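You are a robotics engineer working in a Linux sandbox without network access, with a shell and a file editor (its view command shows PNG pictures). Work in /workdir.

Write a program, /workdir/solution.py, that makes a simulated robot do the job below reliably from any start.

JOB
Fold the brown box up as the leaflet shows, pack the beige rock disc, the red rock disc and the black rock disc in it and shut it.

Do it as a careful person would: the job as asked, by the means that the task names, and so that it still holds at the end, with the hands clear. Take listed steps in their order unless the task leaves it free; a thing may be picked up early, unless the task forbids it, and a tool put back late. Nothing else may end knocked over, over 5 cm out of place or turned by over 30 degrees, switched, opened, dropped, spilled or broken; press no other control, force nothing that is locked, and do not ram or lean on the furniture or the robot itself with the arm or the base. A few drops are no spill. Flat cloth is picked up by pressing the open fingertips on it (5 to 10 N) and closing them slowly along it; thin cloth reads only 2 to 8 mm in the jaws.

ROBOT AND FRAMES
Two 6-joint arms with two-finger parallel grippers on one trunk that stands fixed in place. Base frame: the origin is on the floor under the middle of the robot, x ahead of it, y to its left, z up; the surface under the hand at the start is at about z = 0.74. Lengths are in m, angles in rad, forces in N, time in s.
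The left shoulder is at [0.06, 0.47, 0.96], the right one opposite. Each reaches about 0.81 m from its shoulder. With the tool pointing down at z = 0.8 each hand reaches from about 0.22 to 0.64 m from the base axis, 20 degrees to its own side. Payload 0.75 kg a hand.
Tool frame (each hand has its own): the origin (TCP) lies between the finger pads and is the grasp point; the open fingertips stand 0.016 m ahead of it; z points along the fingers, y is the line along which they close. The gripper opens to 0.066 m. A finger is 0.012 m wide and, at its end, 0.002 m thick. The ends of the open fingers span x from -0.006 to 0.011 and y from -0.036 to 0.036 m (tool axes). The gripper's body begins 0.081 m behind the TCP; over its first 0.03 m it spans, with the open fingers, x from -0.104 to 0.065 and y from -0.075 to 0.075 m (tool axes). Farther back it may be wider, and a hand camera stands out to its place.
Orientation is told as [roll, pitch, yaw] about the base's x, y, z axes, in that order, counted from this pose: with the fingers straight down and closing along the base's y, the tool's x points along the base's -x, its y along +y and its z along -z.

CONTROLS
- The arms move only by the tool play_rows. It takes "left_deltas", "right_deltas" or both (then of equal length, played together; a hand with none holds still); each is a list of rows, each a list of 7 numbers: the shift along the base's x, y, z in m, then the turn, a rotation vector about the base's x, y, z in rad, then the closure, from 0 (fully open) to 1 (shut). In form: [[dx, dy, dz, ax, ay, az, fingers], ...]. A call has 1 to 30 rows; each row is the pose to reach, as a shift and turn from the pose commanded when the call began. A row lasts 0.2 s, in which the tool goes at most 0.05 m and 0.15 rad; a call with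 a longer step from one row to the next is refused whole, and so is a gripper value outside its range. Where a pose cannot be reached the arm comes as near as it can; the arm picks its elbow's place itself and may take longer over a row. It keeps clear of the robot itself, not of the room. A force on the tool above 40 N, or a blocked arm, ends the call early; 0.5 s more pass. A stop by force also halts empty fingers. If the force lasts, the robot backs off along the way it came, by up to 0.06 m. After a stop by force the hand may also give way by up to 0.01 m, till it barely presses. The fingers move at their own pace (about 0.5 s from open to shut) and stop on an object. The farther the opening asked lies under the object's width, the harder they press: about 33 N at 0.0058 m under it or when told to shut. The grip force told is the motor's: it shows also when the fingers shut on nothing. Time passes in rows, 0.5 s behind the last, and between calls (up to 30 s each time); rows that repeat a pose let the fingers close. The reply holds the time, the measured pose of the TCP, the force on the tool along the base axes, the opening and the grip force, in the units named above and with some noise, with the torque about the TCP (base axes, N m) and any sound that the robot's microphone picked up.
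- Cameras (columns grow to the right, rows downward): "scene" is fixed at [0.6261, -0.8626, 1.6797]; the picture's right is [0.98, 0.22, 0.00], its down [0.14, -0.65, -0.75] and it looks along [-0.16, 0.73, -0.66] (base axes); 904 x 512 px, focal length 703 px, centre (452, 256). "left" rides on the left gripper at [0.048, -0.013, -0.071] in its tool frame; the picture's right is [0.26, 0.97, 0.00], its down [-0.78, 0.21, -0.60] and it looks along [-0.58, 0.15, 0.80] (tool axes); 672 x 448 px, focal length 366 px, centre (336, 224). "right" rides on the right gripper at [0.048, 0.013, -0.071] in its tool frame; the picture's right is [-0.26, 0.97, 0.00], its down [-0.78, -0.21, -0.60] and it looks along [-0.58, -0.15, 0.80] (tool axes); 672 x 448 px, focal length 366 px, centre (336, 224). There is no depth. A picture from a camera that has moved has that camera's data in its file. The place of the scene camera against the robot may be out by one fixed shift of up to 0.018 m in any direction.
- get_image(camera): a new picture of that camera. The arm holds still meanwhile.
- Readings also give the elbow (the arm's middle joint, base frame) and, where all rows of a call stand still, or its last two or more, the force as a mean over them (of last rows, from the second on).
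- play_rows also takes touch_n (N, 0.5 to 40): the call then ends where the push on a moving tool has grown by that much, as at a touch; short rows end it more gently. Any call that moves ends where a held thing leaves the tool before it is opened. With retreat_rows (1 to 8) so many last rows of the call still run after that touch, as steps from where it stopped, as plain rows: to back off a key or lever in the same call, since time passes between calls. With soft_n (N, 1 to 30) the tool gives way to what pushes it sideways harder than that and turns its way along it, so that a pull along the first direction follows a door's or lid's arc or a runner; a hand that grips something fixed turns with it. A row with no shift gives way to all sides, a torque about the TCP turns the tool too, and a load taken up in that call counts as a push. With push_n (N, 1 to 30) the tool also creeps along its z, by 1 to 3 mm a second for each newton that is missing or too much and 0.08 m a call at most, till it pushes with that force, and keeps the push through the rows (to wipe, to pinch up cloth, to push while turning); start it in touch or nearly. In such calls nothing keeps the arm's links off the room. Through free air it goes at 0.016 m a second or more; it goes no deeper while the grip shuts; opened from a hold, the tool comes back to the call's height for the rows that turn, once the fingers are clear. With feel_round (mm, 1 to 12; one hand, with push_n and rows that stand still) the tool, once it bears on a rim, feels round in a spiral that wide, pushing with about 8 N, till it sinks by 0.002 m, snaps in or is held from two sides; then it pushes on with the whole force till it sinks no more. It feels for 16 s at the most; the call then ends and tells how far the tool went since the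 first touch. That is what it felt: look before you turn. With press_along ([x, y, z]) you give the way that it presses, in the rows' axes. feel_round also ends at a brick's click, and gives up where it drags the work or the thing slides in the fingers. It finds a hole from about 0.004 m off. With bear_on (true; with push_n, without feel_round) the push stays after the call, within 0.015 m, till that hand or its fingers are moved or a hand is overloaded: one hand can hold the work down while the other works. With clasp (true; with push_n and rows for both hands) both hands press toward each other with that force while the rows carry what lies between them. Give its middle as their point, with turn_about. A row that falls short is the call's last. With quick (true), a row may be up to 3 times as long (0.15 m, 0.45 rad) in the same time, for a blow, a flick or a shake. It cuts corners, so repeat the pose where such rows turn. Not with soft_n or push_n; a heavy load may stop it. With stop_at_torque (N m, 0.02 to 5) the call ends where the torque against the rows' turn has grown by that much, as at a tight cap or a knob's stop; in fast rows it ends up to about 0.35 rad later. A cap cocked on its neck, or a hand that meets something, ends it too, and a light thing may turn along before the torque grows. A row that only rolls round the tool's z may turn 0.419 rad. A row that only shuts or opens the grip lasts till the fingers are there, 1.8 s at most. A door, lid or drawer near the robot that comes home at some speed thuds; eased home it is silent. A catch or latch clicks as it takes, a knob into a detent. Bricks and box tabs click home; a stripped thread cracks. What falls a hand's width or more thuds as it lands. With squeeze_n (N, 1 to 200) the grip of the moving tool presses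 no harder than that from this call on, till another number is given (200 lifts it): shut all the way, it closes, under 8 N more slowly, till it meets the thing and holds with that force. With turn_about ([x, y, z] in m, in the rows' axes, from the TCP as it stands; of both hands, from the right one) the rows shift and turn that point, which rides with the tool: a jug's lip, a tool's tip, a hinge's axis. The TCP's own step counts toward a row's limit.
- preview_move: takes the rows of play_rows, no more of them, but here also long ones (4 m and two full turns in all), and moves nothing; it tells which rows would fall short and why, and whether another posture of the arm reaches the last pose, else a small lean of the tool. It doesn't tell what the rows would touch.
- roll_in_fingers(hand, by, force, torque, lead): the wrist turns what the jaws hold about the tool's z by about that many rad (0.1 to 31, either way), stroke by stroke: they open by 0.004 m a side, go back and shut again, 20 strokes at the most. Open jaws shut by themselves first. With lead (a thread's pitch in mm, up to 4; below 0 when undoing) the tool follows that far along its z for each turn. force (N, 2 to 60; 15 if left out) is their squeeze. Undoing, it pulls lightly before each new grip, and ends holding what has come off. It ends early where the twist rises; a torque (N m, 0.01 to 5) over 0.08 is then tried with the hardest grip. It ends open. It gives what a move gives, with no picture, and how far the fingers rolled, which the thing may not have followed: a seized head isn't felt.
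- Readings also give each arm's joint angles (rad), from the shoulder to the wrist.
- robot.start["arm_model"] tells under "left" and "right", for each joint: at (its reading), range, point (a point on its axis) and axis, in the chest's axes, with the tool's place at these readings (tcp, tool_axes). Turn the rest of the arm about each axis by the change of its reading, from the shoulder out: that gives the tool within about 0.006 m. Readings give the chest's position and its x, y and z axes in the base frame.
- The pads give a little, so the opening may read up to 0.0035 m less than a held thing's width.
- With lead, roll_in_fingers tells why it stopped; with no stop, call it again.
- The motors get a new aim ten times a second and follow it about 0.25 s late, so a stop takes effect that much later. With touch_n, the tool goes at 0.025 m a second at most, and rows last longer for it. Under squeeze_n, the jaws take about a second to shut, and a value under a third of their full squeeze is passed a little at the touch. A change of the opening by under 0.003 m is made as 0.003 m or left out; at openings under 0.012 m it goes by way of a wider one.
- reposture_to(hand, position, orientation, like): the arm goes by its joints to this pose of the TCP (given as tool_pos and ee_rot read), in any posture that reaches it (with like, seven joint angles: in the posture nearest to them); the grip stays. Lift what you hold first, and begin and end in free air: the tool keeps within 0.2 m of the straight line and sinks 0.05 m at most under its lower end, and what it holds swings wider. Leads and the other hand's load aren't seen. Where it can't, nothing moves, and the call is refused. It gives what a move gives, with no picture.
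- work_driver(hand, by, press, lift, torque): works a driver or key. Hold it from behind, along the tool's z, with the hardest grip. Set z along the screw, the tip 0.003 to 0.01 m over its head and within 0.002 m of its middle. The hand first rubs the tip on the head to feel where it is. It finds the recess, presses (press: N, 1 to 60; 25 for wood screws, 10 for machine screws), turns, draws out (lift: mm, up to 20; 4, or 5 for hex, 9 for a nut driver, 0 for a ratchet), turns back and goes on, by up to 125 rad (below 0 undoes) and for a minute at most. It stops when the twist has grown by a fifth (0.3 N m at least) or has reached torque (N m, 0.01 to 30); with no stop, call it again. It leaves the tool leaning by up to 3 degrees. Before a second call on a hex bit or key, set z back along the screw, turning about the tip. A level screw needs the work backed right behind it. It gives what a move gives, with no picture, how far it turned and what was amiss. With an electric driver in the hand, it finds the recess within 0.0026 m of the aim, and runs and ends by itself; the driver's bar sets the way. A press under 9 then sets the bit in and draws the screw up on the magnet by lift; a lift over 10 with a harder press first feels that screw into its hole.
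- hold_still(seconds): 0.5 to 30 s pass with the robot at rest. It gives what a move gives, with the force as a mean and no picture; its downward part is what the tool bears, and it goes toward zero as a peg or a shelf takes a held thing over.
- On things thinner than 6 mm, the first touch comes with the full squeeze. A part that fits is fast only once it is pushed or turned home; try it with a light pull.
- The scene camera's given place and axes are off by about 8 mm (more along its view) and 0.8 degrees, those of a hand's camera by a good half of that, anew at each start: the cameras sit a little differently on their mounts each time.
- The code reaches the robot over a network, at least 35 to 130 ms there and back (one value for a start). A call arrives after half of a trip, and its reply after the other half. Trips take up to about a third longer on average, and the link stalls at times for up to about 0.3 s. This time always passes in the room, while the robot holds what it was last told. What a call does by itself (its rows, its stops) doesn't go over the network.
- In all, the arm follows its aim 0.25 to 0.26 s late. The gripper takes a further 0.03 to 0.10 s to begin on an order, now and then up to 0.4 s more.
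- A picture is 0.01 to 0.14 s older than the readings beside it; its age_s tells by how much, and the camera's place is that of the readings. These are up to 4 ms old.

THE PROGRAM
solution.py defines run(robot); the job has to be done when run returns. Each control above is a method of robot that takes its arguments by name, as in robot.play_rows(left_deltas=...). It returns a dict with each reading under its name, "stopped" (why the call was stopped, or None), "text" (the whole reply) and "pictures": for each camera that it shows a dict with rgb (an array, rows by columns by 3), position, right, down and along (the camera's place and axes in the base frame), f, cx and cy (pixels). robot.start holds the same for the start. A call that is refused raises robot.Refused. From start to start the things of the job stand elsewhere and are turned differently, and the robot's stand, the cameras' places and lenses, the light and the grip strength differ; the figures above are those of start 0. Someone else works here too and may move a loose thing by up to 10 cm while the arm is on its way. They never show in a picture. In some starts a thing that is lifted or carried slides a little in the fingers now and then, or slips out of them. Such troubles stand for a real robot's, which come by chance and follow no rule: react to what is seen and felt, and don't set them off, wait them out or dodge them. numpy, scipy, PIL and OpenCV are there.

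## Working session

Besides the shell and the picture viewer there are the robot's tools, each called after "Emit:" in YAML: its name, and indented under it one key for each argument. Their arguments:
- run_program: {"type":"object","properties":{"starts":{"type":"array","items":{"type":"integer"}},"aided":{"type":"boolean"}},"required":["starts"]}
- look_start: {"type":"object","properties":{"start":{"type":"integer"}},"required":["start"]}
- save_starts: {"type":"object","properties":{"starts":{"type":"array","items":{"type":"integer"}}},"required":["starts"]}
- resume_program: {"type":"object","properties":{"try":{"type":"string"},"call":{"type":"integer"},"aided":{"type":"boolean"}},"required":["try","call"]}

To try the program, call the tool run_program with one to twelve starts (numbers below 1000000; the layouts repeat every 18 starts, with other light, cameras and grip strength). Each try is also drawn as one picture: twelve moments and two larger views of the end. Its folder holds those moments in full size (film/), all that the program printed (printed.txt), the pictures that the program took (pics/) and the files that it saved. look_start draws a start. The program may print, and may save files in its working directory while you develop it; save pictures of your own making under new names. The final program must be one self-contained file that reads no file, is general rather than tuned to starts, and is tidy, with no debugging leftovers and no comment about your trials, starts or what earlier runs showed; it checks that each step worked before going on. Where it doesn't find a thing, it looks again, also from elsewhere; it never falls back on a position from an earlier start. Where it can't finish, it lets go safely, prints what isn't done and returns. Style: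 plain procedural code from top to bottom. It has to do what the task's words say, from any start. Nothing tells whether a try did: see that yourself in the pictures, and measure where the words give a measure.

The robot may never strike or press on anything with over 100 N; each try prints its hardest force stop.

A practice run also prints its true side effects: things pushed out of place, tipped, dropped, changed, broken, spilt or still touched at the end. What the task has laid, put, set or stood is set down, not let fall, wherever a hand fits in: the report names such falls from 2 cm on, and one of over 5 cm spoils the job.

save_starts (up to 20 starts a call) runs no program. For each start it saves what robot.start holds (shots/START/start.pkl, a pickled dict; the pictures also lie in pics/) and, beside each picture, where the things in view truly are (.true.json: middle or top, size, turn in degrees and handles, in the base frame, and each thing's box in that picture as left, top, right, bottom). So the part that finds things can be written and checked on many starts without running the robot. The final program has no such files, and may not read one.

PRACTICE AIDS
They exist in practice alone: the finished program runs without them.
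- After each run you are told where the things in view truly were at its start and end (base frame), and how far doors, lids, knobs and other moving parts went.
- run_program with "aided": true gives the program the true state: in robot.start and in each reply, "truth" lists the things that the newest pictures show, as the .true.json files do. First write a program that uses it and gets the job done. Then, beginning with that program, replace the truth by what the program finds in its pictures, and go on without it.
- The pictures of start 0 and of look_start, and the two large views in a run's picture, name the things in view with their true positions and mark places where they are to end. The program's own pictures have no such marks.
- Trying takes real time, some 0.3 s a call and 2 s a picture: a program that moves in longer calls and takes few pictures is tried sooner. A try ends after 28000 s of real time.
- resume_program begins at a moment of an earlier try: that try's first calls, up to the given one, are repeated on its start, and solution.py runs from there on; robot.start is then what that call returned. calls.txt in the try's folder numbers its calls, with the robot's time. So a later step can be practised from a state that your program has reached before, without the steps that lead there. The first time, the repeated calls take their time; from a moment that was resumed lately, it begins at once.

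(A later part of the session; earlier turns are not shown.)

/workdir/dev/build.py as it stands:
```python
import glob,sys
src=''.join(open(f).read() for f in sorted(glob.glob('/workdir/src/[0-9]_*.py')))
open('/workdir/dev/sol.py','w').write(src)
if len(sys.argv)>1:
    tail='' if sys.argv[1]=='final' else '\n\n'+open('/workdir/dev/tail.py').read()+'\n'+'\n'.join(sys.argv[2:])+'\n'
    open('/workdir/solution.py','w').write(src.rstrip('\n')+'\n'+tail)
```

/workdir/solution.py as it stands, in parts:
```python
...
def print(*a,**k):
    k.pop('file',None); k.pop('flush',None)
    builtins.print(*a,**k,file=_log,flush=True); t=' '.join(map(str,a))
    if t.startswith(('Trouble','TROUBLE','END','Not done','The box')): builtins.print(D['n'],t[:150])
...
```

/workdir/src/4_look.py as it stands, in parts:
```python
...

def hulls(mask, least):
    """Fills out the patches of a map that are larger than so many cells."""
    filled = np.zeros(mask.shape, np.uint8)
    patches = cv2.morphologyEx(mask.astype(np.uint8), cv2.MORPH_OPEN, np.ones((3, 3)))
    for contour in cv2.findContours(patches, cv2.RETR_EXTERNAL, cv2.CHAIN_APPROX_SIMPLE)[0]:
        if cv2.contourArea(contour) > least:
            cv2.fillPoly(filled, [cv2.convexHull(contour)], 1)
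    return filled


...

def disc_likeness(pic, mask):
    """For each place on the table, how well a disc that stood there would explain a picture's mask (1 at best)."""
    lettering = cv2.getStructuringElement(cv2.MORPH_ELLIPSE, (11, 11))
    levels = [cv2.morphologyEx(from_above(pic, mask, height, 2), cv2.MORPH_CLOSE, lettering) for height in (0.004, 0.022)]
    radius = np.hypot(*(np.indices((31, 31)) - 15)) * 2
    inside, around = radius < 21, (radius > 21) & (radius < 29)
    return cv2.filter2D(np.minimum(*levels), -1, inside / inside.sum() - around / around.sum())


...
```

View /workdir/runs/175_start494/film.png

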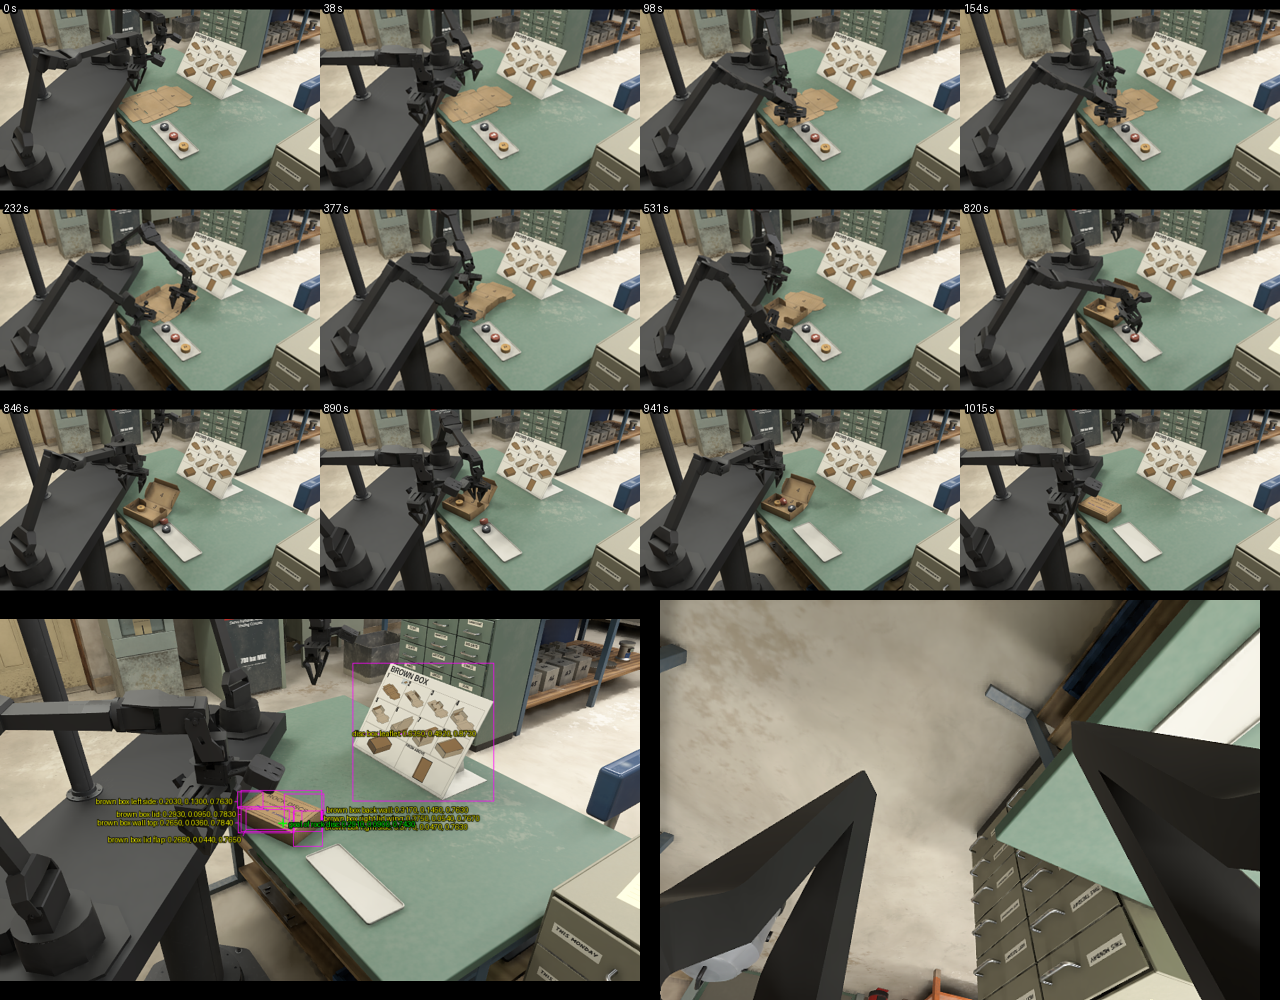

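```bash
cd /workdir; python3 - <<'E'
p='src/4_look.py'; s=open(p).read()
print(s[s.index("def hulls"):s.index("def disc_likeness")])
E
python3 dev/build.py final; cp solution.py dev/final_v6.py; rm -rf dev/src_v6; cp -r src dev/src_v6
awk 'length>135' solution.py; python3 - <<'E'
import ast,re
s=open('/workdir/solution.py').read(); t=ast.parse(s)
names=[n.name for n in t.body if isinstance(n,(ast.FunctionDef,ast.ClassDef))]+[x.id for n in t.body if isinstance(n,ast.Assign) for tg in n.targets for x in ast.walk(tg) if isinstance(x,ast.Name)]
print('unused',[n for n in names if len(re.findall(r'\b'+n+r'\b',s))<2]); print(len(s.split('\n')),'lines'); print(re.findall(r'.*(?:open\(|pickle|truth|print\().*',s))
E
python3 -c "import solution"; python3 -m pyflakes solution.py 2>&1 | head
```

```text
def hulls(mask, least):
    """Fills out the patches of a map that are larger than so many cells."""
    filled = np.zeros(mask.shape, np.uint8)
    patches = cv2.morphologyEx(mask.astype(np.uint8), cv2.MORPH_OPEN, np.ones((3, 3)))
    for contour in cv2.findContours(patches, cv2.RETR_EXTERNAL, cv2.CHAIN_APPROX_SIMPLE)[0]:
        if cv2.contourArea(contour) > least:
            cv2.fillPoly(filled, [cv2.convexHull(contour)], 1)
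    return filled


def depth(mask):
    """How far (mm) each cell lies inside a mask; below 0 outside."""
    inside, outside = (cv2.distanceTransform(m, cv2.DIST_L2, 5) for m in (mask, 1 - mask))
    return np.clip((inside - outside) * MAP_CELL, -1, 1) * 1e3


def map_table(pic):
    """Brings the map of the table's top up to date."""
    S['top'] = S['top'] | hulls((from_above(pic, pic['table']) > 0.5) | footprint(['base'], S['place']), 3000)


def spare(work, places, disc=None):
    """By how many mm places for a piece of work are in reach and on the table, and leave room for the fingers round a disc."""
    def spots(names):
        x, y = EDGES[np.isin(EDGES[:, 0], [NAMES.index(name) for name in names])][::2, 1:3].T * 1e-3
        c, s = np.cos(places[:, 2:]), np.sin(places[:, 2:])
        return np.dstack([places[:, :1] + c * x - s * y, places[:, 1:2] + s * x + c * y])

    (flat, bounds), places = WORK[work], np.atleast_2d(places)
    margins = [np.c_[places * PLACE_UNITS, np.ones(len(places))] @ np.transpose(bounds),
               sample(depth(S['top']), (spots(['base']) - MAP_CORNER)[..., ::-1] / MAP_CELL) + 25]
    if disc is not None:
        margins.append(np.linalg.norm(spots(flat) - disc[:2], axis=2) * 1e3 - 45)
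    return np.hstack(margins).min(1)


def has_handle():
    return max(S['folds'][side] for side in HANDS) > 50


def work_place(work, disc=None):
    """The best place for a piece of work; the present one if it will do."""
    map_table(picture('scene'))
    places = np.vstack([S['place'], np.mgrid[290:411:5, 45:236:5, -40:-17:2].reshape(3, -1).T / PLACE_UNITS])
    if not has_handle():
        places[:, 2] = places[0, 2]
    margin, way = spare(work, places, disc), np.linalg.norm((places - places[0]) * [1e3, 1e3, 150], axis=1)
    return places[np.argmax(np.minimum(margin, 24) - 0.02 * way + 14 * (way == 0))]



unused ['run']
1808 lines
["        print(f'Trouble while {title}: {trouble}')", 'def footprint(names, place):', "    S['top'] = S['top'] | hulls((from_above(pic, pic['table']) > 0.5) | footprint(['base'], S['place']), 3000)", "            print('Not done: ' + ', '.join(undone[0] for undone in STEPS[index:]))", "    print('The box is folded, packed and shut.')"]
python3.13: No module named pyflakes
```

Emit:
run_program:
  starts: [505,506,507,508,509,510,511,512,513,514,515,516]

```text
start 505: the program ran to its end; ended at 1018 s after 491 calls; force stops 0; side effects: none; picture: runs/176_start505/film.png
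truly, at the start (base frame, m): brown box middle [0.372, 0.075, 0.741], turned -69.0 degrees; rock disc middle [0.603, -0.215, 0.753], turned 17.0 degrees; brown box inside top [0.374, 0.075, 0.743], turned -69.0 degrees; rock disc middle [0.561, -0.148, 0.753], turned 32.0 degrees; rock disc middle [0.518, -0.08, 0.753], turned 47.0 degrees; brown box back wall middle [0.45, 0.105, 0.741], turned to -0.0 degrees (shut 90.0, open 0.0); brown box left back ear middle [0.406, 0.215, 0.741], turned to 0.0 degrees (shut 90.0, open 0.0); brown box left side middle [0.329, 0.185, 0.741], turned to 0.0 degrees (shut 90.0, open 0.0); brown box lid middle [0.522, 0.134, 0.741], turned to -0.0 degrees (shut 90.0, open 0.0); brown box left lid wing middle [0.485, 0.235, 0.741], turned to 0.0 degrees (shut 90.0, open 0.0); brown box front wall middle [0.295, 0.044, 0.741], turned to -0.0 degrees (shut 90.0, open 0.0); brown box left front ear middle [0.25, 0.153, 0.741], turned to -0.0 degrees (shut 90.0, open 0.0); brown box wall top middle [0.272, 0.035, 0.741], turned to -0.0 degrees (shut 90.0, open 0.0); brown box right back ear middle [0.492, -0.005, 0.741], turned to 0.0 degrees (shut 90.0, open 0.0); brown box right side middle [0.416, -0.035, 0.741], turned to 0.0 degrees (shut 90.0, open 0.0); brown box inner wall middle [0.249, 0.026, 0.741], turned to -0.0 degrees (shut 90.0, open 0.0)
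truly, at the end (base frame, m): brown box inside top [0.312, 0.083, 0.743], turned -24.0 degrees; brown box back wall middle [0.336, 0.139, 0.763], turned to 87.1 degrees (shut 90.0, open 0.0); brown box left lid wing middle [0.229, 0.123, 0.767], turned to 91.1 degrees (shut 90.0, open 0.0); brown box lid middle [0.314, 0.088, 0.783], turned to 94.1 degrees (shut 90.0, open 0.0); brown box left side middle [0.223, 0.12, 0.763], turned to 91.6 degrees (shut 90.0, open 0.0); brown box right lid wing middle [0.397, 0.049, 0.767], turned to 91.0 degrees (shut 90.0, open 0.0); brown box wall top middle [0.287, 0.028, 0.784], turned to 91.6 degrees (shut 90.0, open 0.0); brown box right side middle [0.399, 0.042, 0.763], turned to 89.7 degrees (shut 90.0, open 0.0); brown box lid flap middle [0.291, 0.036, 0.765], turned to 85.4 degrees (shut 90.0, open 0.0)
truly, parts that move: brown box back wall turns from 90 (shut) to 0 (open) degrees: -0 at the start, -0.8 to 90.6 on the way, 87.1 at the end; brown box left back ear turns from 90 (shut) to 0 (open) degrees: 0 at the start, -51.1 to 152.2 on the way, 89.5 at the end; brown box left side turns from 90 (shut) to 0 (open) degrees: 0 at the start, 0 to 154.2 on the way, 91.6 at the end; brown box lid turns from 90 (shut) to 0 (open) degrees: -0 at the start, -0 to 94.1 on the way, 94.1 at the end; brown box left lid wing turns from 90 (shut) to 0 (open) degrees: 0 at the start, -2.3 to 128.5 on the way, 91.1 at the end; brown box front wall turns from 90 (shut) to 0 (open) degrees: -0 at the start, -4.8 to 90.6 on the way, 89.3 at the end; brown box left front ear turns from 90 (shut) to 0 (open) degrees: -0 at the start, -50.7 to 142.9 on the way, 89.6 at the end; brown box wall top turns from 90 (shut) to 0 (open) degrees: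 -0 at the start, -1.6 to 98.7 on the way, 91.6 at the end
The box is folded, packed and shut.

start 506: the program ran to its end; ended at 930 s after 438 calls; force stops 0; side effects: none; picture: runs/176_start506/film.png
truly, at the start (base frame, m): brown box middle [0.322, 0.18, 0.741], turned -48.0 degrees; rock disc middle [0.471, -0.029, 0.753], turned -138.0 degrees; brown box inside top [0.323, 0.181, 0.743], turned -48.0 degrees; rock disc middle [0.539, -0.072, 0.753], turned -123.0 degrees; rock disc middle [0.606, -0.115, 0.753], turned -108.0 degrees; brown box right front ear middle [0.337, 0.035, 0.741], turned to -0.0 degrees (shut 90.0, open 0.0); brown box back wall middle [0.383, 0.235, 0.741], turned to -0.0 degrees (shut 90.0, open 0.0); brown box right side middle [0.401, 0.092, 0.741], turned to 0.0 degrees (shut 90.0, open 0.0); disc tray middle [0.539, -0.072, 0.744], turned -123.0 degrees; brown box lid middle [0.441, 0.288, 0.741], turned to -0.0 degrees (shut 90.0, open 0.0); brown box right back ear middle [0.462, 0.147, 0.741], turned to 0.0 degrees (shut 90.0, open 0.0); brown box left back ear middle [0.304, 0.323, 0.741], turned to 0.0 degrees (shut 90.0, open 0.0); brown box front wall middle [0.26, 0.124, 0.741], turned to -0.0 degrees (shut 90.0, open 0.0); brown box left side middle [0.242, 0.268, 0.741], turned to 0.0 degrees (shut 90.0, open 0.0); brown box inner wall middle [0.223, 0.091, 0.741], turned to 0.0 degrees (shut 90.0, open 0.0); brown box wall top middle [0.241, 0.107, 0.741], turned to -0.0 degrees (shut 90.0, open 0.0)
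truly, at the end (base frame, m): brown box middle [0.338, 0.061, 0.741], turned -21.0 degrees; brown box inside top [0.339, 0.063, 0.743], turned -21.0 degrees; brown box back wall middle [0.36, 0.119, 0.763], turned to 87.1 degrees (shut 90.0, open 0.0); brown box left lid wing middle [0.255, 0.098, 0.767], turned to 94.3 degrees (shut 90.0, open 0.0); brown box lid middle [0.34, 0.068, 0.783], turned to 94.1 degrees (shut 90.0, open 0.0); brown box left side middle [0.248, 0.095, 0.763], turned to 91.4 degrees (shut 90.0, open 0.0); disc box leaflet middle [0.706, 0.441, 0.873], turned -49.0 degrees
truly, parts that move: brown box right front ear turns from 90 (shut) to 0 (open) degrees: -0 at the start, -43.9 to 143.8 on the way, 89.5 at the end; brown box back wall turns from 90 (shut) to 0 (open) degrees: -0 at the start, -0.3 to 90.6 on the way, 87.1 at the end; brown box right side turns from 90 (shut) to 0 (open) degrees: 0 at the start, 0 to 152.7 on the way, 89.7 at the end; brown box lid turns from 90 (shut) to 0 (open) degrees: -0 at the start, -0 to 94.1 on the way, 94.1 at the end; brown box right back ear turns from 90 (shut) to 0 (open) degrees: 0 at the start, -44.3 to 152.7 on the way, 89.3 at the end; brown box left back ear turns from 90 (shut) to 0 (open) degrees: 0 at the start, -52.2 to 153.2 on the way, 89.4 at the end; brown box front wall turns from 90 (shut) to 0 (open) degrees: -0 at the start, -1.9 to 90.9 on the way, 89.3 at the end; brown box left side turns from 90 (shut) to 0 (open) degrees: 0 at the start, 0 to 154.5 on the way, 91.4 at the end
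The box is folded, packed and shut.

start 507: the program ran to its end; ended at 942 s after 467 calls; force stops 0; side effects: none; picture: runs/176_start507/film.png
truly, at the start (base frame, m): brown box middle [0.357, 0.063, 0.741], turned -37.0 degrees; rock disc middle [0.443, -0.186, 0.753], turned -135.0 degrees; brown box inside top [0.358, 0.064, 0.743], turned -37.0 degrees; rock disc middle [0.512, -0.225, 0.753], turned -120.0 degrees; rock disc middle [0.582, -0.265, 0.753], turned -105.0 degrees; brown box right front ear middle [0.4, -0.076, 0.741], turned to -0.0 degrees (shut 90.0, open 0.0); brown box front wall middle [0.307, -0.004, 0.741], turned to -0.0 degrees (shut 90.0, open 0.0); disc tray middle [0.512, -0.225, 0.744], turned -120.0 degrees; brown box wall top middle [0.292, -0.024, 0.741], turned to -0.0 degrees (shut 90.0, open 0.0); brown box left front ear middle [0.211, 0.066, 0.741], turned to -0.0 degrees (shut 90.0, open 0.0); brown box left side middle [0.263, 0.134, 0.741], turned to 0.0 degrees (shut 90.0, open 0.0); brown box inner wall middle [0.277, -0.043, 0.741], turned to 0.0 degrees (shut 90.0, open 0.0); brown box back wall middle [0.407, 0.129, 0.741], turned to -0.0 degrees (shut 90.0, open 0.0); brown box left back ear middle [0.313, 0.2, 0.741], turned to 0.0 degrees (shut 90.0, open 0.0); brown box right side middle [0.451, -0.008, 0.741], turned to 0.0 degrees (shut 90.0, open 0.0); brown box right back ear middle [0.501, 0.058, 0.741], turned to 0.0 degrees (shut 90.0, open 0.0)
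truly, at the end (base frame, m): brown box middle [0.319, 0.094, 0.741], turned -25.0 degrees; brown box inside top [0.32, 0.096, 0.743], turned -25.0 degrees; brown box back wall middle [0.345, 0.151, 0.763], turned to 87.2 degrees (shut 90.0, open 0.0); disc box leaflet middle [0.651, 0.398, 0.873], turned -46.0 degrees; brown box left lid wing middle [0.238, 0.137, 0.766], turned to 92.4 degrees (shut 90.0, open 0.0); brown box lid middle [0.322, 0.101, 0.782], turned to 94.9 degrees (shut 90.0, open 0.0); brown box left side middle [0.232, 0.135, 0.763], turned to 91.3 degrees (shut 90.0, open 0.0); disc tray middle [0.512, -0.225, 0.744], turned -120.0 degrees; brown box wall top middle [0.294, 0.041, 0.785], turned to 89.3 degrees (shut 90.0, open 0.0); brown box right lid wing middle [0.404, 0.06, 0.767], turned to 92.0 degrees (shut 90.0, open 0.0); brown box left front ear middle [0.232, 0.07, 0.762], turned to 89.6 degrees (shut 90.0, open 0.0); brown box lid flap middle [0.298, 0.049, 0.763], turned to 84.6 degrees (shut 90.0, open 0.0); brown box right side middle [0.406, 0.053, 0.763], turned to 89.7 degrees (shut 90.0, open 0.0); brown box inner wall middle [0.296, 0.045, 0.763], turned to 89.7 degrees (shut 90.0, open 0.0)
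truly, parts that move: brown box right front ear turns from 90 (shut) to 0 (open) degrees: -0 at the start, -41.9 to 139.9 on the way, 89.6 at the end; brown box front wall turns from 90 (shut) to 0 (open) degrees: -0 at the start, -2.3 to 91 on the way, 89.3 at the end; brown box wall top turns from 90 (shut) to 0 (open) degrees: -0 at the start, -0.2 to 98.6 on the way, 89.3 at the end; brown box left front ear turns from 90 (shut) to 0 (open) degrees: -0 at the start, -45.6 to 146.4 on the way, 89.6 at the end; brown box left side turns from 90 (shut) to 0 (open) degrees: 0 at the start, 0 to 152.9 on the way, 91.3 at the end; brown box inner wall turns from 90 (shut) to 0 (open) degrees: 0 at the start, 0 to 109.6 on the way, 89.7 at the end; brown box back wall turns from 90 (shut) to 0 (open) degrees: -0 at the start, -0.2 to 90.6 on the way, 87.2 at the end; brown box left back ear turns from 90 (shut) to 0 (open) degrees: 0 at the start, -46.1 to 152.5 on the way, 89.5 at the end
The box is folded, packed and shut.

start 508: the program ran to its end; ended at 887 s after 432 calls; force stops 0; side effects: none; picture: runs/176_start508/film.png
truly, at the start (base frame, m): brown box middle [0.318, 0.087, 0.741], turned -33.0 degrees; rock disc middle [0.495, -0.156, 0.753], turned -60.0 degrees; brown box inside top [0.319, 0.089, 0.743], turned -33.0 degrees; rock disc middle [0.552, -0.099, 0.753], turned -45.0 degrees; rock disc middle [0.608, -0.043, 0.753], turned -30.0 degrees; brown box back wall middle [0.364, 0.157, 0.741], turned to -0.0 degrees (shut 90.0, open 0.0); brown box front wall middle [0.272, 0.018, 0.741], turned to -0.0 degrees (shut 90.0, open 0.0); brown box left side middle [0.219, 0.153, 0.741], turned to 0.0 degrees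 (shut 90.0, open 0.0); brown box left back ear middle [0.265, 0.221, 0.741], turned to 0.0 degrees (shut 90.0, open 0.0); brown box right side middle [0.417, 0.022, 0.741], turned to 0.0 degrees (shut 90.0, open 0.0); brown box lid middle [0.407, 0.222, 0.741], turned to -0.0 degrees (shut 90.0, open 0.0); brown box right back ear middle [0.462, 0.091, 0.741], turned to 0.0 degrees (shut 90.0, open 0.0); brown box wall top middle [0.258, -0.003, 0.741], turned to -0.0 degrees (shut 90.0, open 0.0); brown box left front ear middle [0.173, 0.081, 0.741], turned to -0.0 degrees (shut 90.0, open 0.0); brown box inner wall middle [0.245, -0.023, 0.741], turned to 0.0 degrees (shut 90.0, open 0.0); brown box left lid wing middle [0.319, 0.284, 0.741], turned to 0.0 degrees (shut 90.0, open 0.0)
truly, at the end (base frame, m): brown box middle [0.316, 0.098, 0.741], turned -23.0 degrees; brown box inside top [0.317, 0.099, 0.743], turned -23.0 degrees; brown box back wall middle [0.341, 0.156, 0.763], turned to 87.2 degrees (shut 90.0, open 0.0); brown box lid middle [0.319, 0.104, 0.782], turned to 95.2 degrees (shut 90.0, open 0.0); brown box left lid wing middle [0.234, 0.138, 0.766], turned to 93.5 degrees (shut 90.0, open 0.0); brown box left side middle [0.227, 0.135, 0.763], turned to 89.8 degrees (shut 90.0, open 0.0); disc box leaflet middle [0.65, 0.429, 0.873], turned -40.0 degrees; brown box right lid wing middle [0.403, 0.067, 0.766], turned to 91.3 degrees (shut 90.0, open 0.0); brown box wall top middle [0.293, 0.044, 0.785], turned to 90.6 degrees (shut 90.0, open 0.0); brown box left front ear middle [0.23, 0.071, 0.763], turned to 89.5 degrees (shut 90.0, open 0.0); brown box right side middle [0.405, 0.06, 0.763], turned to 89.7 degrees (shut 90.0, open 0.0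); brown box lid flap middle [0.297, 0.052, 0.762], turned to 84.3 degrees (shut 90.0, open 0.0); brown box inner wall middle [0.295, 0.047, 0.763], turned to 88.5 degrees (shut 90.0, open 0.0); brown box front wall middle [0.292, 0.041, 0.763], turned to 89.3 degrees (shut 90.0, open 0.0)
truly, parts that move: brown box back wall turns from 90 (shut) to 0 (open) degrees: -0 at the start, -0.3 to 90.5 on the way, 87.2 at the end; brown box front wall turns from 90 (shut) to 0 (open) degrees: -0 at the start, -1.7 to 90.5 on the way, 89.3 at the end; brown box left side turns from 90 (shut) to 0 (open) degrees: 0 at the start, 0 to 151.4 on the way, 89.8 at the end; brown box left back ear turns from 90 (shut) to 0 (open) degrees: 0 at the start, -40.8 to 151.2 on the way, 89.3 at the end; brown box right side turns from 90 (shut) to 0 (open) degrees: 0 at the start, 0 to 154 on the way, 89.7 at the end; brown box lid turns from 90 (shut) to 0 (open) degrees: -0 at the start, -0 to 95.2 on the way, 95.2 at the end; brown box right back ear turns from 90 (shut) to 0 (open) degrees: 0 at the start, -48.6 to 152.1 on the way, 89.3 at the end; brown box wall top turns from 90 (shut) to 0 (open) degrees: -0 at the start, -0.2 to 97.8 on the way, 90.6 at the end
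The box is folded, packed and shut.

start 509: the program ran to its end; ended at 925 s after 436 calls; force stops 0; side effects: none; picture: runs/176_start509/film.png
truly, at the start (base frame, m): brown box middle [0.335, 0.1, 0.741], turned -54.0 degrees; rock disc middle [0.61, -0.196, 0.753], turned 49.0 degrees; brown box inside top [0.337, 0.101, 0.743], turned -54.0 degrees; rock disc middle [0.539, -0.161, 0.753], turned 64.0 degrees; rock disc middle [0.467, -0.126, 0.753], turned 79.0 degrees; brown box front wall middle [0.268, 0.05, 0.741], turned to -0.0 degrees (shut 90.0, open 0.0); brown box back wall middle [0.402, 0.149, 0.741], turned to -0.0 degrees (shut 90.0, open 0.0); brown box right side middle [0.405, 0.005, 0.741], turned to 0.0 degrees (shut 90.0, open 0.0); brown box wall top middle [0.248, 0.036, 0.741], turned to -0.0 degrees (shut 90.0, open 0.0); disc tray middle [0.539, -0.161, 0.744], turned 64.0 degrees; brown box right front ear middle [0.337, -0.046, 0.741], turned to -0.0 degrees (shut 90.0, open 0.0); brown box right back ear middle [0.472, 0.054, 0.741], turned to 0.0 degrees (shut 90.0, open 0.0); brown box inner wall middle [0.229, 0.021, 0.741], turned to 0.0 degrees (shut 90.0, open 0.0); brown box left side middle [0.265, 0.195, 0.741], turned to 0.0 degrees (shut 90.0, open 0.0); brown box left front ear middle [0.197, 0.144, 0.741], turned to -0.0 degrees (shut 90.0, open 0.0); brown box left back ear middle [0.332, 0.244, 0.741], turned to 0.0 degrees (shut 90.0, open 0.0)
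truly, at the end (base frame, m): brown box middle [0.322, 0.085, 0.741], turned -23.0 degrees; brown box inside top [0.323, 0.087, 0.743], turned -23.0 degrees; brown box back wall middle [0.347, 0.143, 0.763], turned to 87.1 degrees (shut 90.0, open 0.0); brown box left lid wing middle [0.24, 0.126, 0.767], turned to 92.0 degrees (shut 90.0, open 0.0); brown box lid middle [0.325, 0.092, 0.783], turned to 94.2 degrees (shut 90.0, open 0.0); brown box left side middle [0.233, 0.123, 0.763], turned to 89.9 degrees (shut 90.0, open 0.0); disc box leaflet middle [0.67, 0.406, 0.873], turned -43.0 degrees; brown box right lid wing middle [0.408, 0.053, 0.767], turned to 91.4 degrees (shut 90.0, open 0.0); brown box wall top middle [0.299, 0.031, 0.785], turned to 90.6 degrees (shut 90.0, open 0.0); disc tray middle [0.539, -0.161, 0.744], turned 64.0 degrees; brown box left front ear middle [0.235, 0.059, 0.763], turned to 89.5 degrees (shut 90.0, open 0.0); brown box lid flap middle [0.302, 0.039, 0.765], turned to 85.3 degrees (shut 90.0, open 0.0); brown box right side middle [0.411, 0.047, 0.763], turned to 89.7 degrees (shut 90.0, open 0.0); brown box inner wall middle [0.3, 0.035, 0.763], turned to 88.5 degrees (shut 90.0, open 0.0)
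truly, parts that move: brown box front wall turns from 90 (shut) to 0 (open) degrees: -0 at the start, -1.3 to 90.8 on the way, 89.3 at the end; brown box back wall turns from 90 (shut) to 0 (open) degrees: -0 at the start, -0.3 to 90.6 on the way, 87.1 at the end; brown box right side turns from 90 (shut) to 0 (open) degrees: 0 at the start, 0 to 153.3 on the way, 89.7 at the end; brown box wall top turns from 90 (shut) to 0 (open) degrees: -0 at the start, -0.2 to 95.6 on the way, 90.6 at the end; brown box right front ear turns from 90 (shut) to 0 (open) degrees: -0 at the start, -46 to 141.9 on the way, 89.6 at the end; brown box right back ear turns from 90 (shut) to 0 (open) degrees: 0 at the start, -46.4 to 154.2 on the way, 89.3 at the end; brown box inner wall turns from 90 (shut) to 0 (open) degrees: 0 at the start, 0 to 109.7 on the way, 88.5 at the end; brown box left side turns from 90 (shut) to 0 (open) degrees: 0 at the start, 0 to 152.8 on the way, 89.9 at the end
The box is folded, packed and shut.

start 510: the program ran to its end; ended at 921 s after 442 calls; force stops 0; side effects: none; picture: runs/176_start510/film.png
truly, at the start (base frame, m): brown box middle [0.382, 0.221, 0.741], turned -46.0 degrees; rock disc middle [0.558, 0.023, 0.753], turned -174.0 degrees; brown box inside top [0.383, 0.222, 0.743], turned -46.0 degrees; rock disc middle [0.587, -0.052, 0.753], turned -159.0 degrees; rock disc middle [0.616, -0.126, 0.753], turned -144.0 degrees; brown box back wall middle [0.442, 0.278, 0.741], turned to -0.0 degrees (shut 90.0, open 0.0); brown box lid middle [0.498, 0.332, 0.741], turned to -0.0 degrees (shut 90.0, open 0.0); brown box left lid wing middle [0.425, 0.412, 0.741], turned to 0.0 degrees (shut 90.0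, open 0.0); brown box left back ear middle [0.36, 0.363, 0.741], turned to 0.0 degrees (shut 90.0, open 0.0); brown box lid flap middle [0.551, 0.383, 0.741], turned to 0.0 degrees (shut 90.0, open 0.0); brown box right lid wing middle [0.575, 0.256, 0.741], turned to 0.0 degrees (shut 90.0, open 0.0); brown box left side middle [0.3, 0.306, 0.741], turned to 0.0 degrees (shut 90.0, open 0.0); brown box right back ear middle [0.523, 0.193, 0.741], turned to 0.0 degrees (shut 90.0, open 0.0); brown box right side middle [0.464, 0.135, 0.741], turned to 0.0 degrees (shut 90.0, open 0.0); brown box front wall middle [0.322, 0.163, 0.741], turned to -0.0 degrees (shut 90.0, open 0.0); brown box left front ear middle [0.238, 0.246, 0.741], turned to -0.0 degrees (shut 90.0, open 0.0)
truly, at the end (base frame, m): brown box inside top [0.321, 0.109, 0.743], turned -22.0 degrees; brown box back wall middle [0.344, 0.166, 0.763], turned to 87.2 degrees (shut 90.0, open 0.0); brown box left lid wing middle [0.237, 0.147, 0.767], turned to 90.7 degrees (shut 90.0, open 0.0); brown box lid middle [0.323, 0.114, 0.783], turned to 94.2 degrees (shut 90.0, open 0.0); brown box left side middle [0.232, 0.144, 0.763], turned to 91.6 degrees (shut 90.0, open 0.0); brown box wall top middle [0.298, 0.054, 0.784], turned to 93.8 degrees (shut 90.0, open 0.0); brown box right lid wing middle [0.407, 0.077, 0.767], turned to 91.0 degrees (shut 90.0, open 0.0); brown box lid flap middle [0.301, 0.061, 0.764], turned to 85.2 degrees (shut 90.0, open 0.0); brown box right side middle [0.41, 0.071, 0.763], turned to 89.8 degrees (shut 90.0, open 0.0); brown box inner wall middle [0.3, 0.057, 0.763], turned to 85.2 degrees (shut 90.0, open 0.0); brown box front wall middle [0.297, 0.051, 0.763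], turned to 89.3 degrees (shut 90.0, open 0.0)
truly, parts that move: brown box back wall turns from 90 (shut) to 0 (open) degrees: -0 at the start, -1 to 90.6 on the way, 87.2 at the end; brown box lid turns from 90 (shut) to 0 (open) degrees: -0 at the start, -0 to 94.2 on the way, 94.2 at the end; brown box left lid wing turns from 90 (shut) to 0 (open) degrees: 0 at the start, -1.3 to 127.3 on the way, 90.7 at the end; brown box left back ear turns from 90 (shut) to 0 (open) degrees: 0 at the start, -56.6 to 152.2 on the way, 89.8 at the end; brown box lid flap turns from 90 (shut) to 0 (open) degrees: 0 at the start, -15.9 to 111.7 on the way, 85.2 at the end; brown box right lid wing turns from 90 (shut) to 0 (open) degrees: 0 at the start, -1.1 to 117.7 on the way, 91 at the end; brown box left side turns from 90 (shut) to 0 (open) degrees: 0 at the start, 0 to 155.7 on the way, 91.6 at the end; brown box right back ear turns from 90 (shut) to 0 (open) degrees: 0 at the start, -54.3 to 149.9 on the way, 89.3 at the end
The box is folded, packed and shut.

start 511: the program ran to its end; ended at 961 s after 435 calls; force stops 0; side effects: none; picture: runs/176_start511/film.png
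truly, at the start (base frame, m): brown box middle [0.37, 0.091, 0.741], turned -44.0 degrees; rock disc middle [0.583, -0.309, 0.753], turned 33.0 degrees; brown box inside top [0.371, 0.093, 0.743], turned -44.0 degrees; rock disc middle [0.523, -0.256, 0.753], turned 48.0 degrees; rock disc middle [0.463, -0.203, 0.753], turned 63.0 degrees; brown box front wall middle [0.312, 0.032, 0.741], turned to -0.0 degrees (shut 90.0, open 0.0); brown box wall top middle [0.295, 0.014, 0.741], turned to -0.0 degrees (shut 90.0, open 0.0); brown box inner wall middle [0.278, -0.004, 0.741], turned to 0.0 degrees (shut 90.0, open 0.0); brown box right front ear middle [0.395, -0.052, 0.741], turned to -0.0 degrees (shut 90.0, open 0.0); brown box right side middle [0.455, 0.009, 0.741], turned to 0.0 degrees (shut 90.0, open 0.0); brown box back wall middle [0.428, 0.151, 0.741], turned to -0.0 degrees (shut 90.0, open 0.0); brown box left front ear middle [0.226, 0.112, 0.741], turned to -0.0 degrees (shut 90.0, open 0.0); brown box left side middle [0.285, 0.174, 0.741], turned to 0.0 degrees (shut 90.0, open 0.0); brown box right back ear middle [0.512, 0.069, 0.741], turned to 0.0 degrees (shut 90.0, open 0.0); brown box left back ear middle [0.342, 0.233, 0.741], turned to 0.0 degrees (shut 90.0, open 0.0); brown box lid middle [0.482, 0.207, 0.741], turned to -0.0 degrees (shut 90.0, open 0.0)
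truly, at the end (base frame, m): brown box middle [0.319, 0.093, 0.741], turned -22.0 degrees; brown box inside top [0.32, 0.094, 0.743], turned -22.0 degrees; brown box back wall middle [0.343, 0.151, 0.763], turned to 87.2 degrees (shut 90.0, open 0.0); disc tray middle [0.523, -0.256, 0.744], turned 48.0 degrees; brown box lid middle [0.322, 0.099, 0.783], turned to 94.7 degrees (shut 90.0, open 0.0); brown box left lid wing middle [0.237, 0.131, 0.767], turned to 94.6 degrees (shut 90.0, open 0.0); brown box left side middle [0.23, 0.129, 0.763], turned to 91.6 degrees (shut 90.0, open 0.0); brown box right lid wing middle [0.406, 0.063, 0.767], turned to 90.6 degrees (shut 90.0, open 0.0); brown box wall top middle [0.297, 0.039, 0.784], turned to 94.1 degrees (shut 90.0, open 0.0); brown box right side middle [0.409, 0.057, 0.763], turned to 89.8 degrees (shut 90.0, open 0.0); brown box lid flap middle [0.301, 0.046, 0.763], turned to 84.8 degrees (shut 90.0, open 0.0); brown box inner wall middle [0.299, 0.042, 0.763], turned to 84.9 degrees (shut 90.0, open 0.0); brown box front wall middle [0.296, 0.035, 0.763], turned to 89.3 degrees (shut 90.0, open 0.0)
truly, parts that move: brown box front wall turns from 90 (shut) to 0 (open) degrees: -0 at the start, -1.1 to 90.7 on the way, 89.3 at the end; brown box wall top turns from 90 (shut) to 0 (open) degrees: -0 at the start, -0.2 to 98.6 on the way, 94.1 at the end; brown box inner wall turns from 90 (shut) to 0 (open) degrees: 0 at the start, 0 to 109 on the way, 84.9 at the end; brown box right front ear turns from 90 (shut) to 0 (open) degrees: -0 at the start, -47.4 to 146.3 on the way, 89.5 at the end; brown box right side turns from 90 (shut) to 0 (open) degrees: 0 at the start, 0 to 153.8 on the way, 89.8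 at the end; brown box back wall turns from 90 (shut) to 0 (open) degrees: -0 at the start, -0.3 to 90.6 on the way, 87.2 at the end; brown box left front ear turns from 90 (shut) to 0 (open) degrees: -0 at the start, -54.5 to 143.5 on the way, 89.6 at the end; brown box left side turns from 90 (shut) to 0 (open) degrees: 0 at the start, 0 to 155.4 on the way, 91.6 at the end
The box is folded, packed and shut.

start 512: the program ran to its end; ended at 914 s after 446 calls; force stops 0; side effects: none; picture: runs/176_start512/film.png
truly, at the start (base frame, m): brown box middle [0.325, 0.159, 0.741], turned -45.0 degrees; rock disc middle [0.553, -0.154, 0.753], turned 27.0 degrees; brown box inside top [0.326, 0.16, 0.743], turned -45.0 degrees; rock disc middle [0.499, -0.094, 0.753], turned 42.0 degrees; rock disc middle [0.446, -0.035, 0.753], turned 57.0 degrees; brown box back wall middle [0.384, 0.218, 0.741], turned to -0.0 degrees (shut 90.0, open 0.0); brown box lid middle [0.439, 0.273, 0.741], turned to -0.0 degrees (shut 90.0, open 0.0); brown box left back ear middle [0.3, 0.301, 0.741], turned to 0.0 degrees (shut 90.0, open 0.0); brown box left side middle [0.242, 0.243, 0.741], turned to 0.0 degrees (shut 90.0, open 0.0); brown box right back ear middle [0.467, 0.134, 0.741], turned to 0.0 degrees (shut 90.0, open 0.0); brown box right side middle [0.408, 0.075, 0.741], turned to 0.0 degrees (shut 90.0, open 0.0); brown box left lid wing middle [0.365, 0.351, 0.741], turned to 0.0 degrees (shut 90.0, open 0.0); brown box front wall middle [0.266, 0.1, 0.741], turned to -0.0 degrees (shut 90.0, open 0.0); brown box right lid wing middle [0.517, 0.199, 0.741], turned to 0.0 degrees (shut 90.0, open 0.0); brown box wall top middle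 [0.248, 0.083, 0.741], turned to -0.0 degrees (shut 90.0, open 0.0); brown box lid flap middle [0.491, 0.325, 0.741], turned to 0.0 degrees (shut 90.0, open 0.0)
truly, at the end (base frame, m): brown box middle [0.334, 0.059, 0.741], turned -24.0 degrees; brown box inside top [0.334, 0.06, 0.743], turned -24.0 degrees; disc box leaflet middle [0.635, 0.493, 0.873], turned -45.0 degrees; brown box back wall middle [0.359, 0.116, 0.763], turned to 87.1 degrees (shut 90.0, open 0.0); brown box left lid wing middle [0.251, 0.1, 0.767], turned to 90.6 degrees (shut 90.0, open 0.0); brown box left side middle [0.246, 0.097, 0.763], turned to 91.6 degrees (shut 90.0, open 0.0); brown box lid middle [0.337, 0.065, 0.783], turned to 94.1 degrees (shut 90.0, open 0.0)
truly, parts that move: brown box back wall turns from 90 (shut) to 0 (open) degrees: -0 at the start, -0.3 to 90.6 on the way, 87.1 at the end; brown box lid turns from 90 (shut) to 0 (open) degrees: -0 at the start, -0 to 94.1 on the way, 94.1 at the end; brown box left back ear turns from 90 (shut) to 0 (open) degrees: 0 at the start, -61.7 to 152 on the way, 89.4 at the end; brown box left side turns from 90 (shut) to 0 (open) degrees: 0 at the start, 0 to 157.4 on the way, 91.6 at the end; brown box right back ear turns from 90 (shut) to 0 (open) degrees: 0 at the start, -41.5 to 150.7 on the way, 89.3 at the end; brown box right side turns from 90 (shut) to 0 (open) degrees: 0 at the start, 0 to 151.8 on the way, 89.7 at the end; brown box left lid wing turns from 90 (shut) to 0 (open) degrees: 0 at the start, -1.8 to 130.4 on the way, 90.6 at the end; brown box front wall turns from 90 (shut) to 0 (open) degrees: -0 at the start, -1.8 to 90.8 on the way, 89.3 at the end
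The box is folded, packed and shut.

start 513: the program ran to its end; ended at 906 s after 452 calls; force stops 0; side effects: none; picture: runs/176_start513/film.png
truly, at the start (base frame, m): brown box middle [0.294, 0.091, 0.741], turned -36.0 degrees; rock disc middle [0.619, -0.18, 0.753], turned 59.0 degrees; brown box inside top [0.295, 0.093, 0.743], turned -36.0 degrees; rock disc middle [0.542, -0.157, 0.753], turned 74.0 degrees; rock disc middle [0.465, -0.135, 0.753], turned 89.0 degrees; brown box back wall middle [0.343, 0.159, 0.741], turned to -0.0 degrees (shut 90.0, open 0.0); brown box lid middle [0.389, 0.222, 0.741], turned to -0.0 degrees (shut 90.0, open 0.0); brown box right back ear middle [0.438, 0.089, 0.741], turned to 0.0 degrees (shut 90.0, open 0.0); brown box right lid wing middle [0.477, 0.16, 0.741], turned to 0.0 degrees (shut 90.0, open 0.0); brown box lid flap middle [0.432, 0.281, 0.741], turned to 0.0 degrees (shut 90.0, open 0.0); brown box right side middle [0.389, 0.022, 0.741], turned to 0.0 degrees (shut 90.0, open 0.0); brown box left lid wing middle [0.303, 0.287, 0.741], turned to 0.0 degrees (shut 90.0, open 0.0); brown box left back ear middle [0.247, 0.228, 0.741], turned to 0.0 degrees (shut 90.0, open 0.0); brown box left side middle [0.198, 0.161, 0.741], turned to 0.0 degrees (shut 90.0, open 0.0); brown box front wall middle [0.245, 0.024, 0.741], turned to -0.0 degrees (shut 90.0, open 0.0); brown box right front ear middle [0.339, -0.047, 0.741], turned to -0.0 degrees (shut 90.0, open 0.0)
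truly, at the end (base frame, m): brown box middle [0.322, 0.094, 0.741], turned -24.0 degrees; brown box inside top [0.322, 0.096, 0.743], turned -24.0 degrees; brown box back wall middle [0.347, 0.151, 0.763], turned to 87.2 degrees (shut 90.0, open 0.0); brown box left lid wing middle [0.24, 0.136, 0.767], turned to 93.4 degrees (shut 90.0, open 0.0); brown box lid middle [0.324, 0.101, 0.783], turned to 94.6 degrees (shut 90.0, open 0.0); brown box left side middle [0.234, 0.134, 0.763], turned to 90.6 degrees (shut 90.0, open 0.0); brown box wall top middle [0.297, 0.041, 0.785], turned to 90.3 degrees (shut 90.0, open 0.0); brown box right lid wing middle [0.407, 0.061, 0.767], turned to 91.4 degrees (shut 90.0, open 0.0); disc tray middle [0.542, -0.157, 0.744], turned 74.0 degrees; brown box left front ear middle [0.234, 0.069, 0.763], turned to 89.6 degrees (shut 90.0, open 0.0); brown box lid flap middle [0.301, 0.048, 0.764], turned to 85.0 degrees (shut 90.0, open 0.0); brown box right side middle [0.41, 0.055, 0.763], turned to 89.7 degrees (shut 90.0, open 0.0); brown box inner wall middle [0.299, 0.044, 0.763], turned to 88.8 degrees (shut 90.0, open 0.0)
truly, parts that move: brown box back wall turns from 90 (shut) to 0 (open) degrees: -0 at the start, -1.1 to 90.6 on the way, 87.2 at the end; brown box lid turns from 90 (shut) to 0 (open) degrees: -0 at the start, -0 to 94.6 on the way, 94.6 at the end; brown box right back ear turns from 90 (shut) to 0 (open) degrees: 0 at the start, -45.3 to 151.5 on the way, 89.3 at the end; brown box right lid wing turns from 90 (shut) to 0 (open) degrees: 0 at the start, -0.4 to 118 on the way, 91.4 at the end; brown box lid flap turns from 90 (shut) to 0 (open) degrees: 0 at the start, -16.5 to 110.9 on the way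, 85 at the end; brown box right side turns from 90 (shut) to 0 (open) degrees: 0 at the start, 0 to 153 on the way, 89.7 at the end; brown box left lid wing turns from 90 (shut) to 0 (open) degrees: 0 at the start, -1.1 to 172 on the way, 93.4 at the end; brown box left back ear turns from 90 (shut) to 0 (open) degrees: 0 at the start, -54.8 to 152.9 on the way, 89.4 at the end
The box is folded, packed and shut.

start 514: the program ran to its end; ended at 912 s after 445 calls; force stops 0; side effects: none; picture: runs/176_start514/film.png
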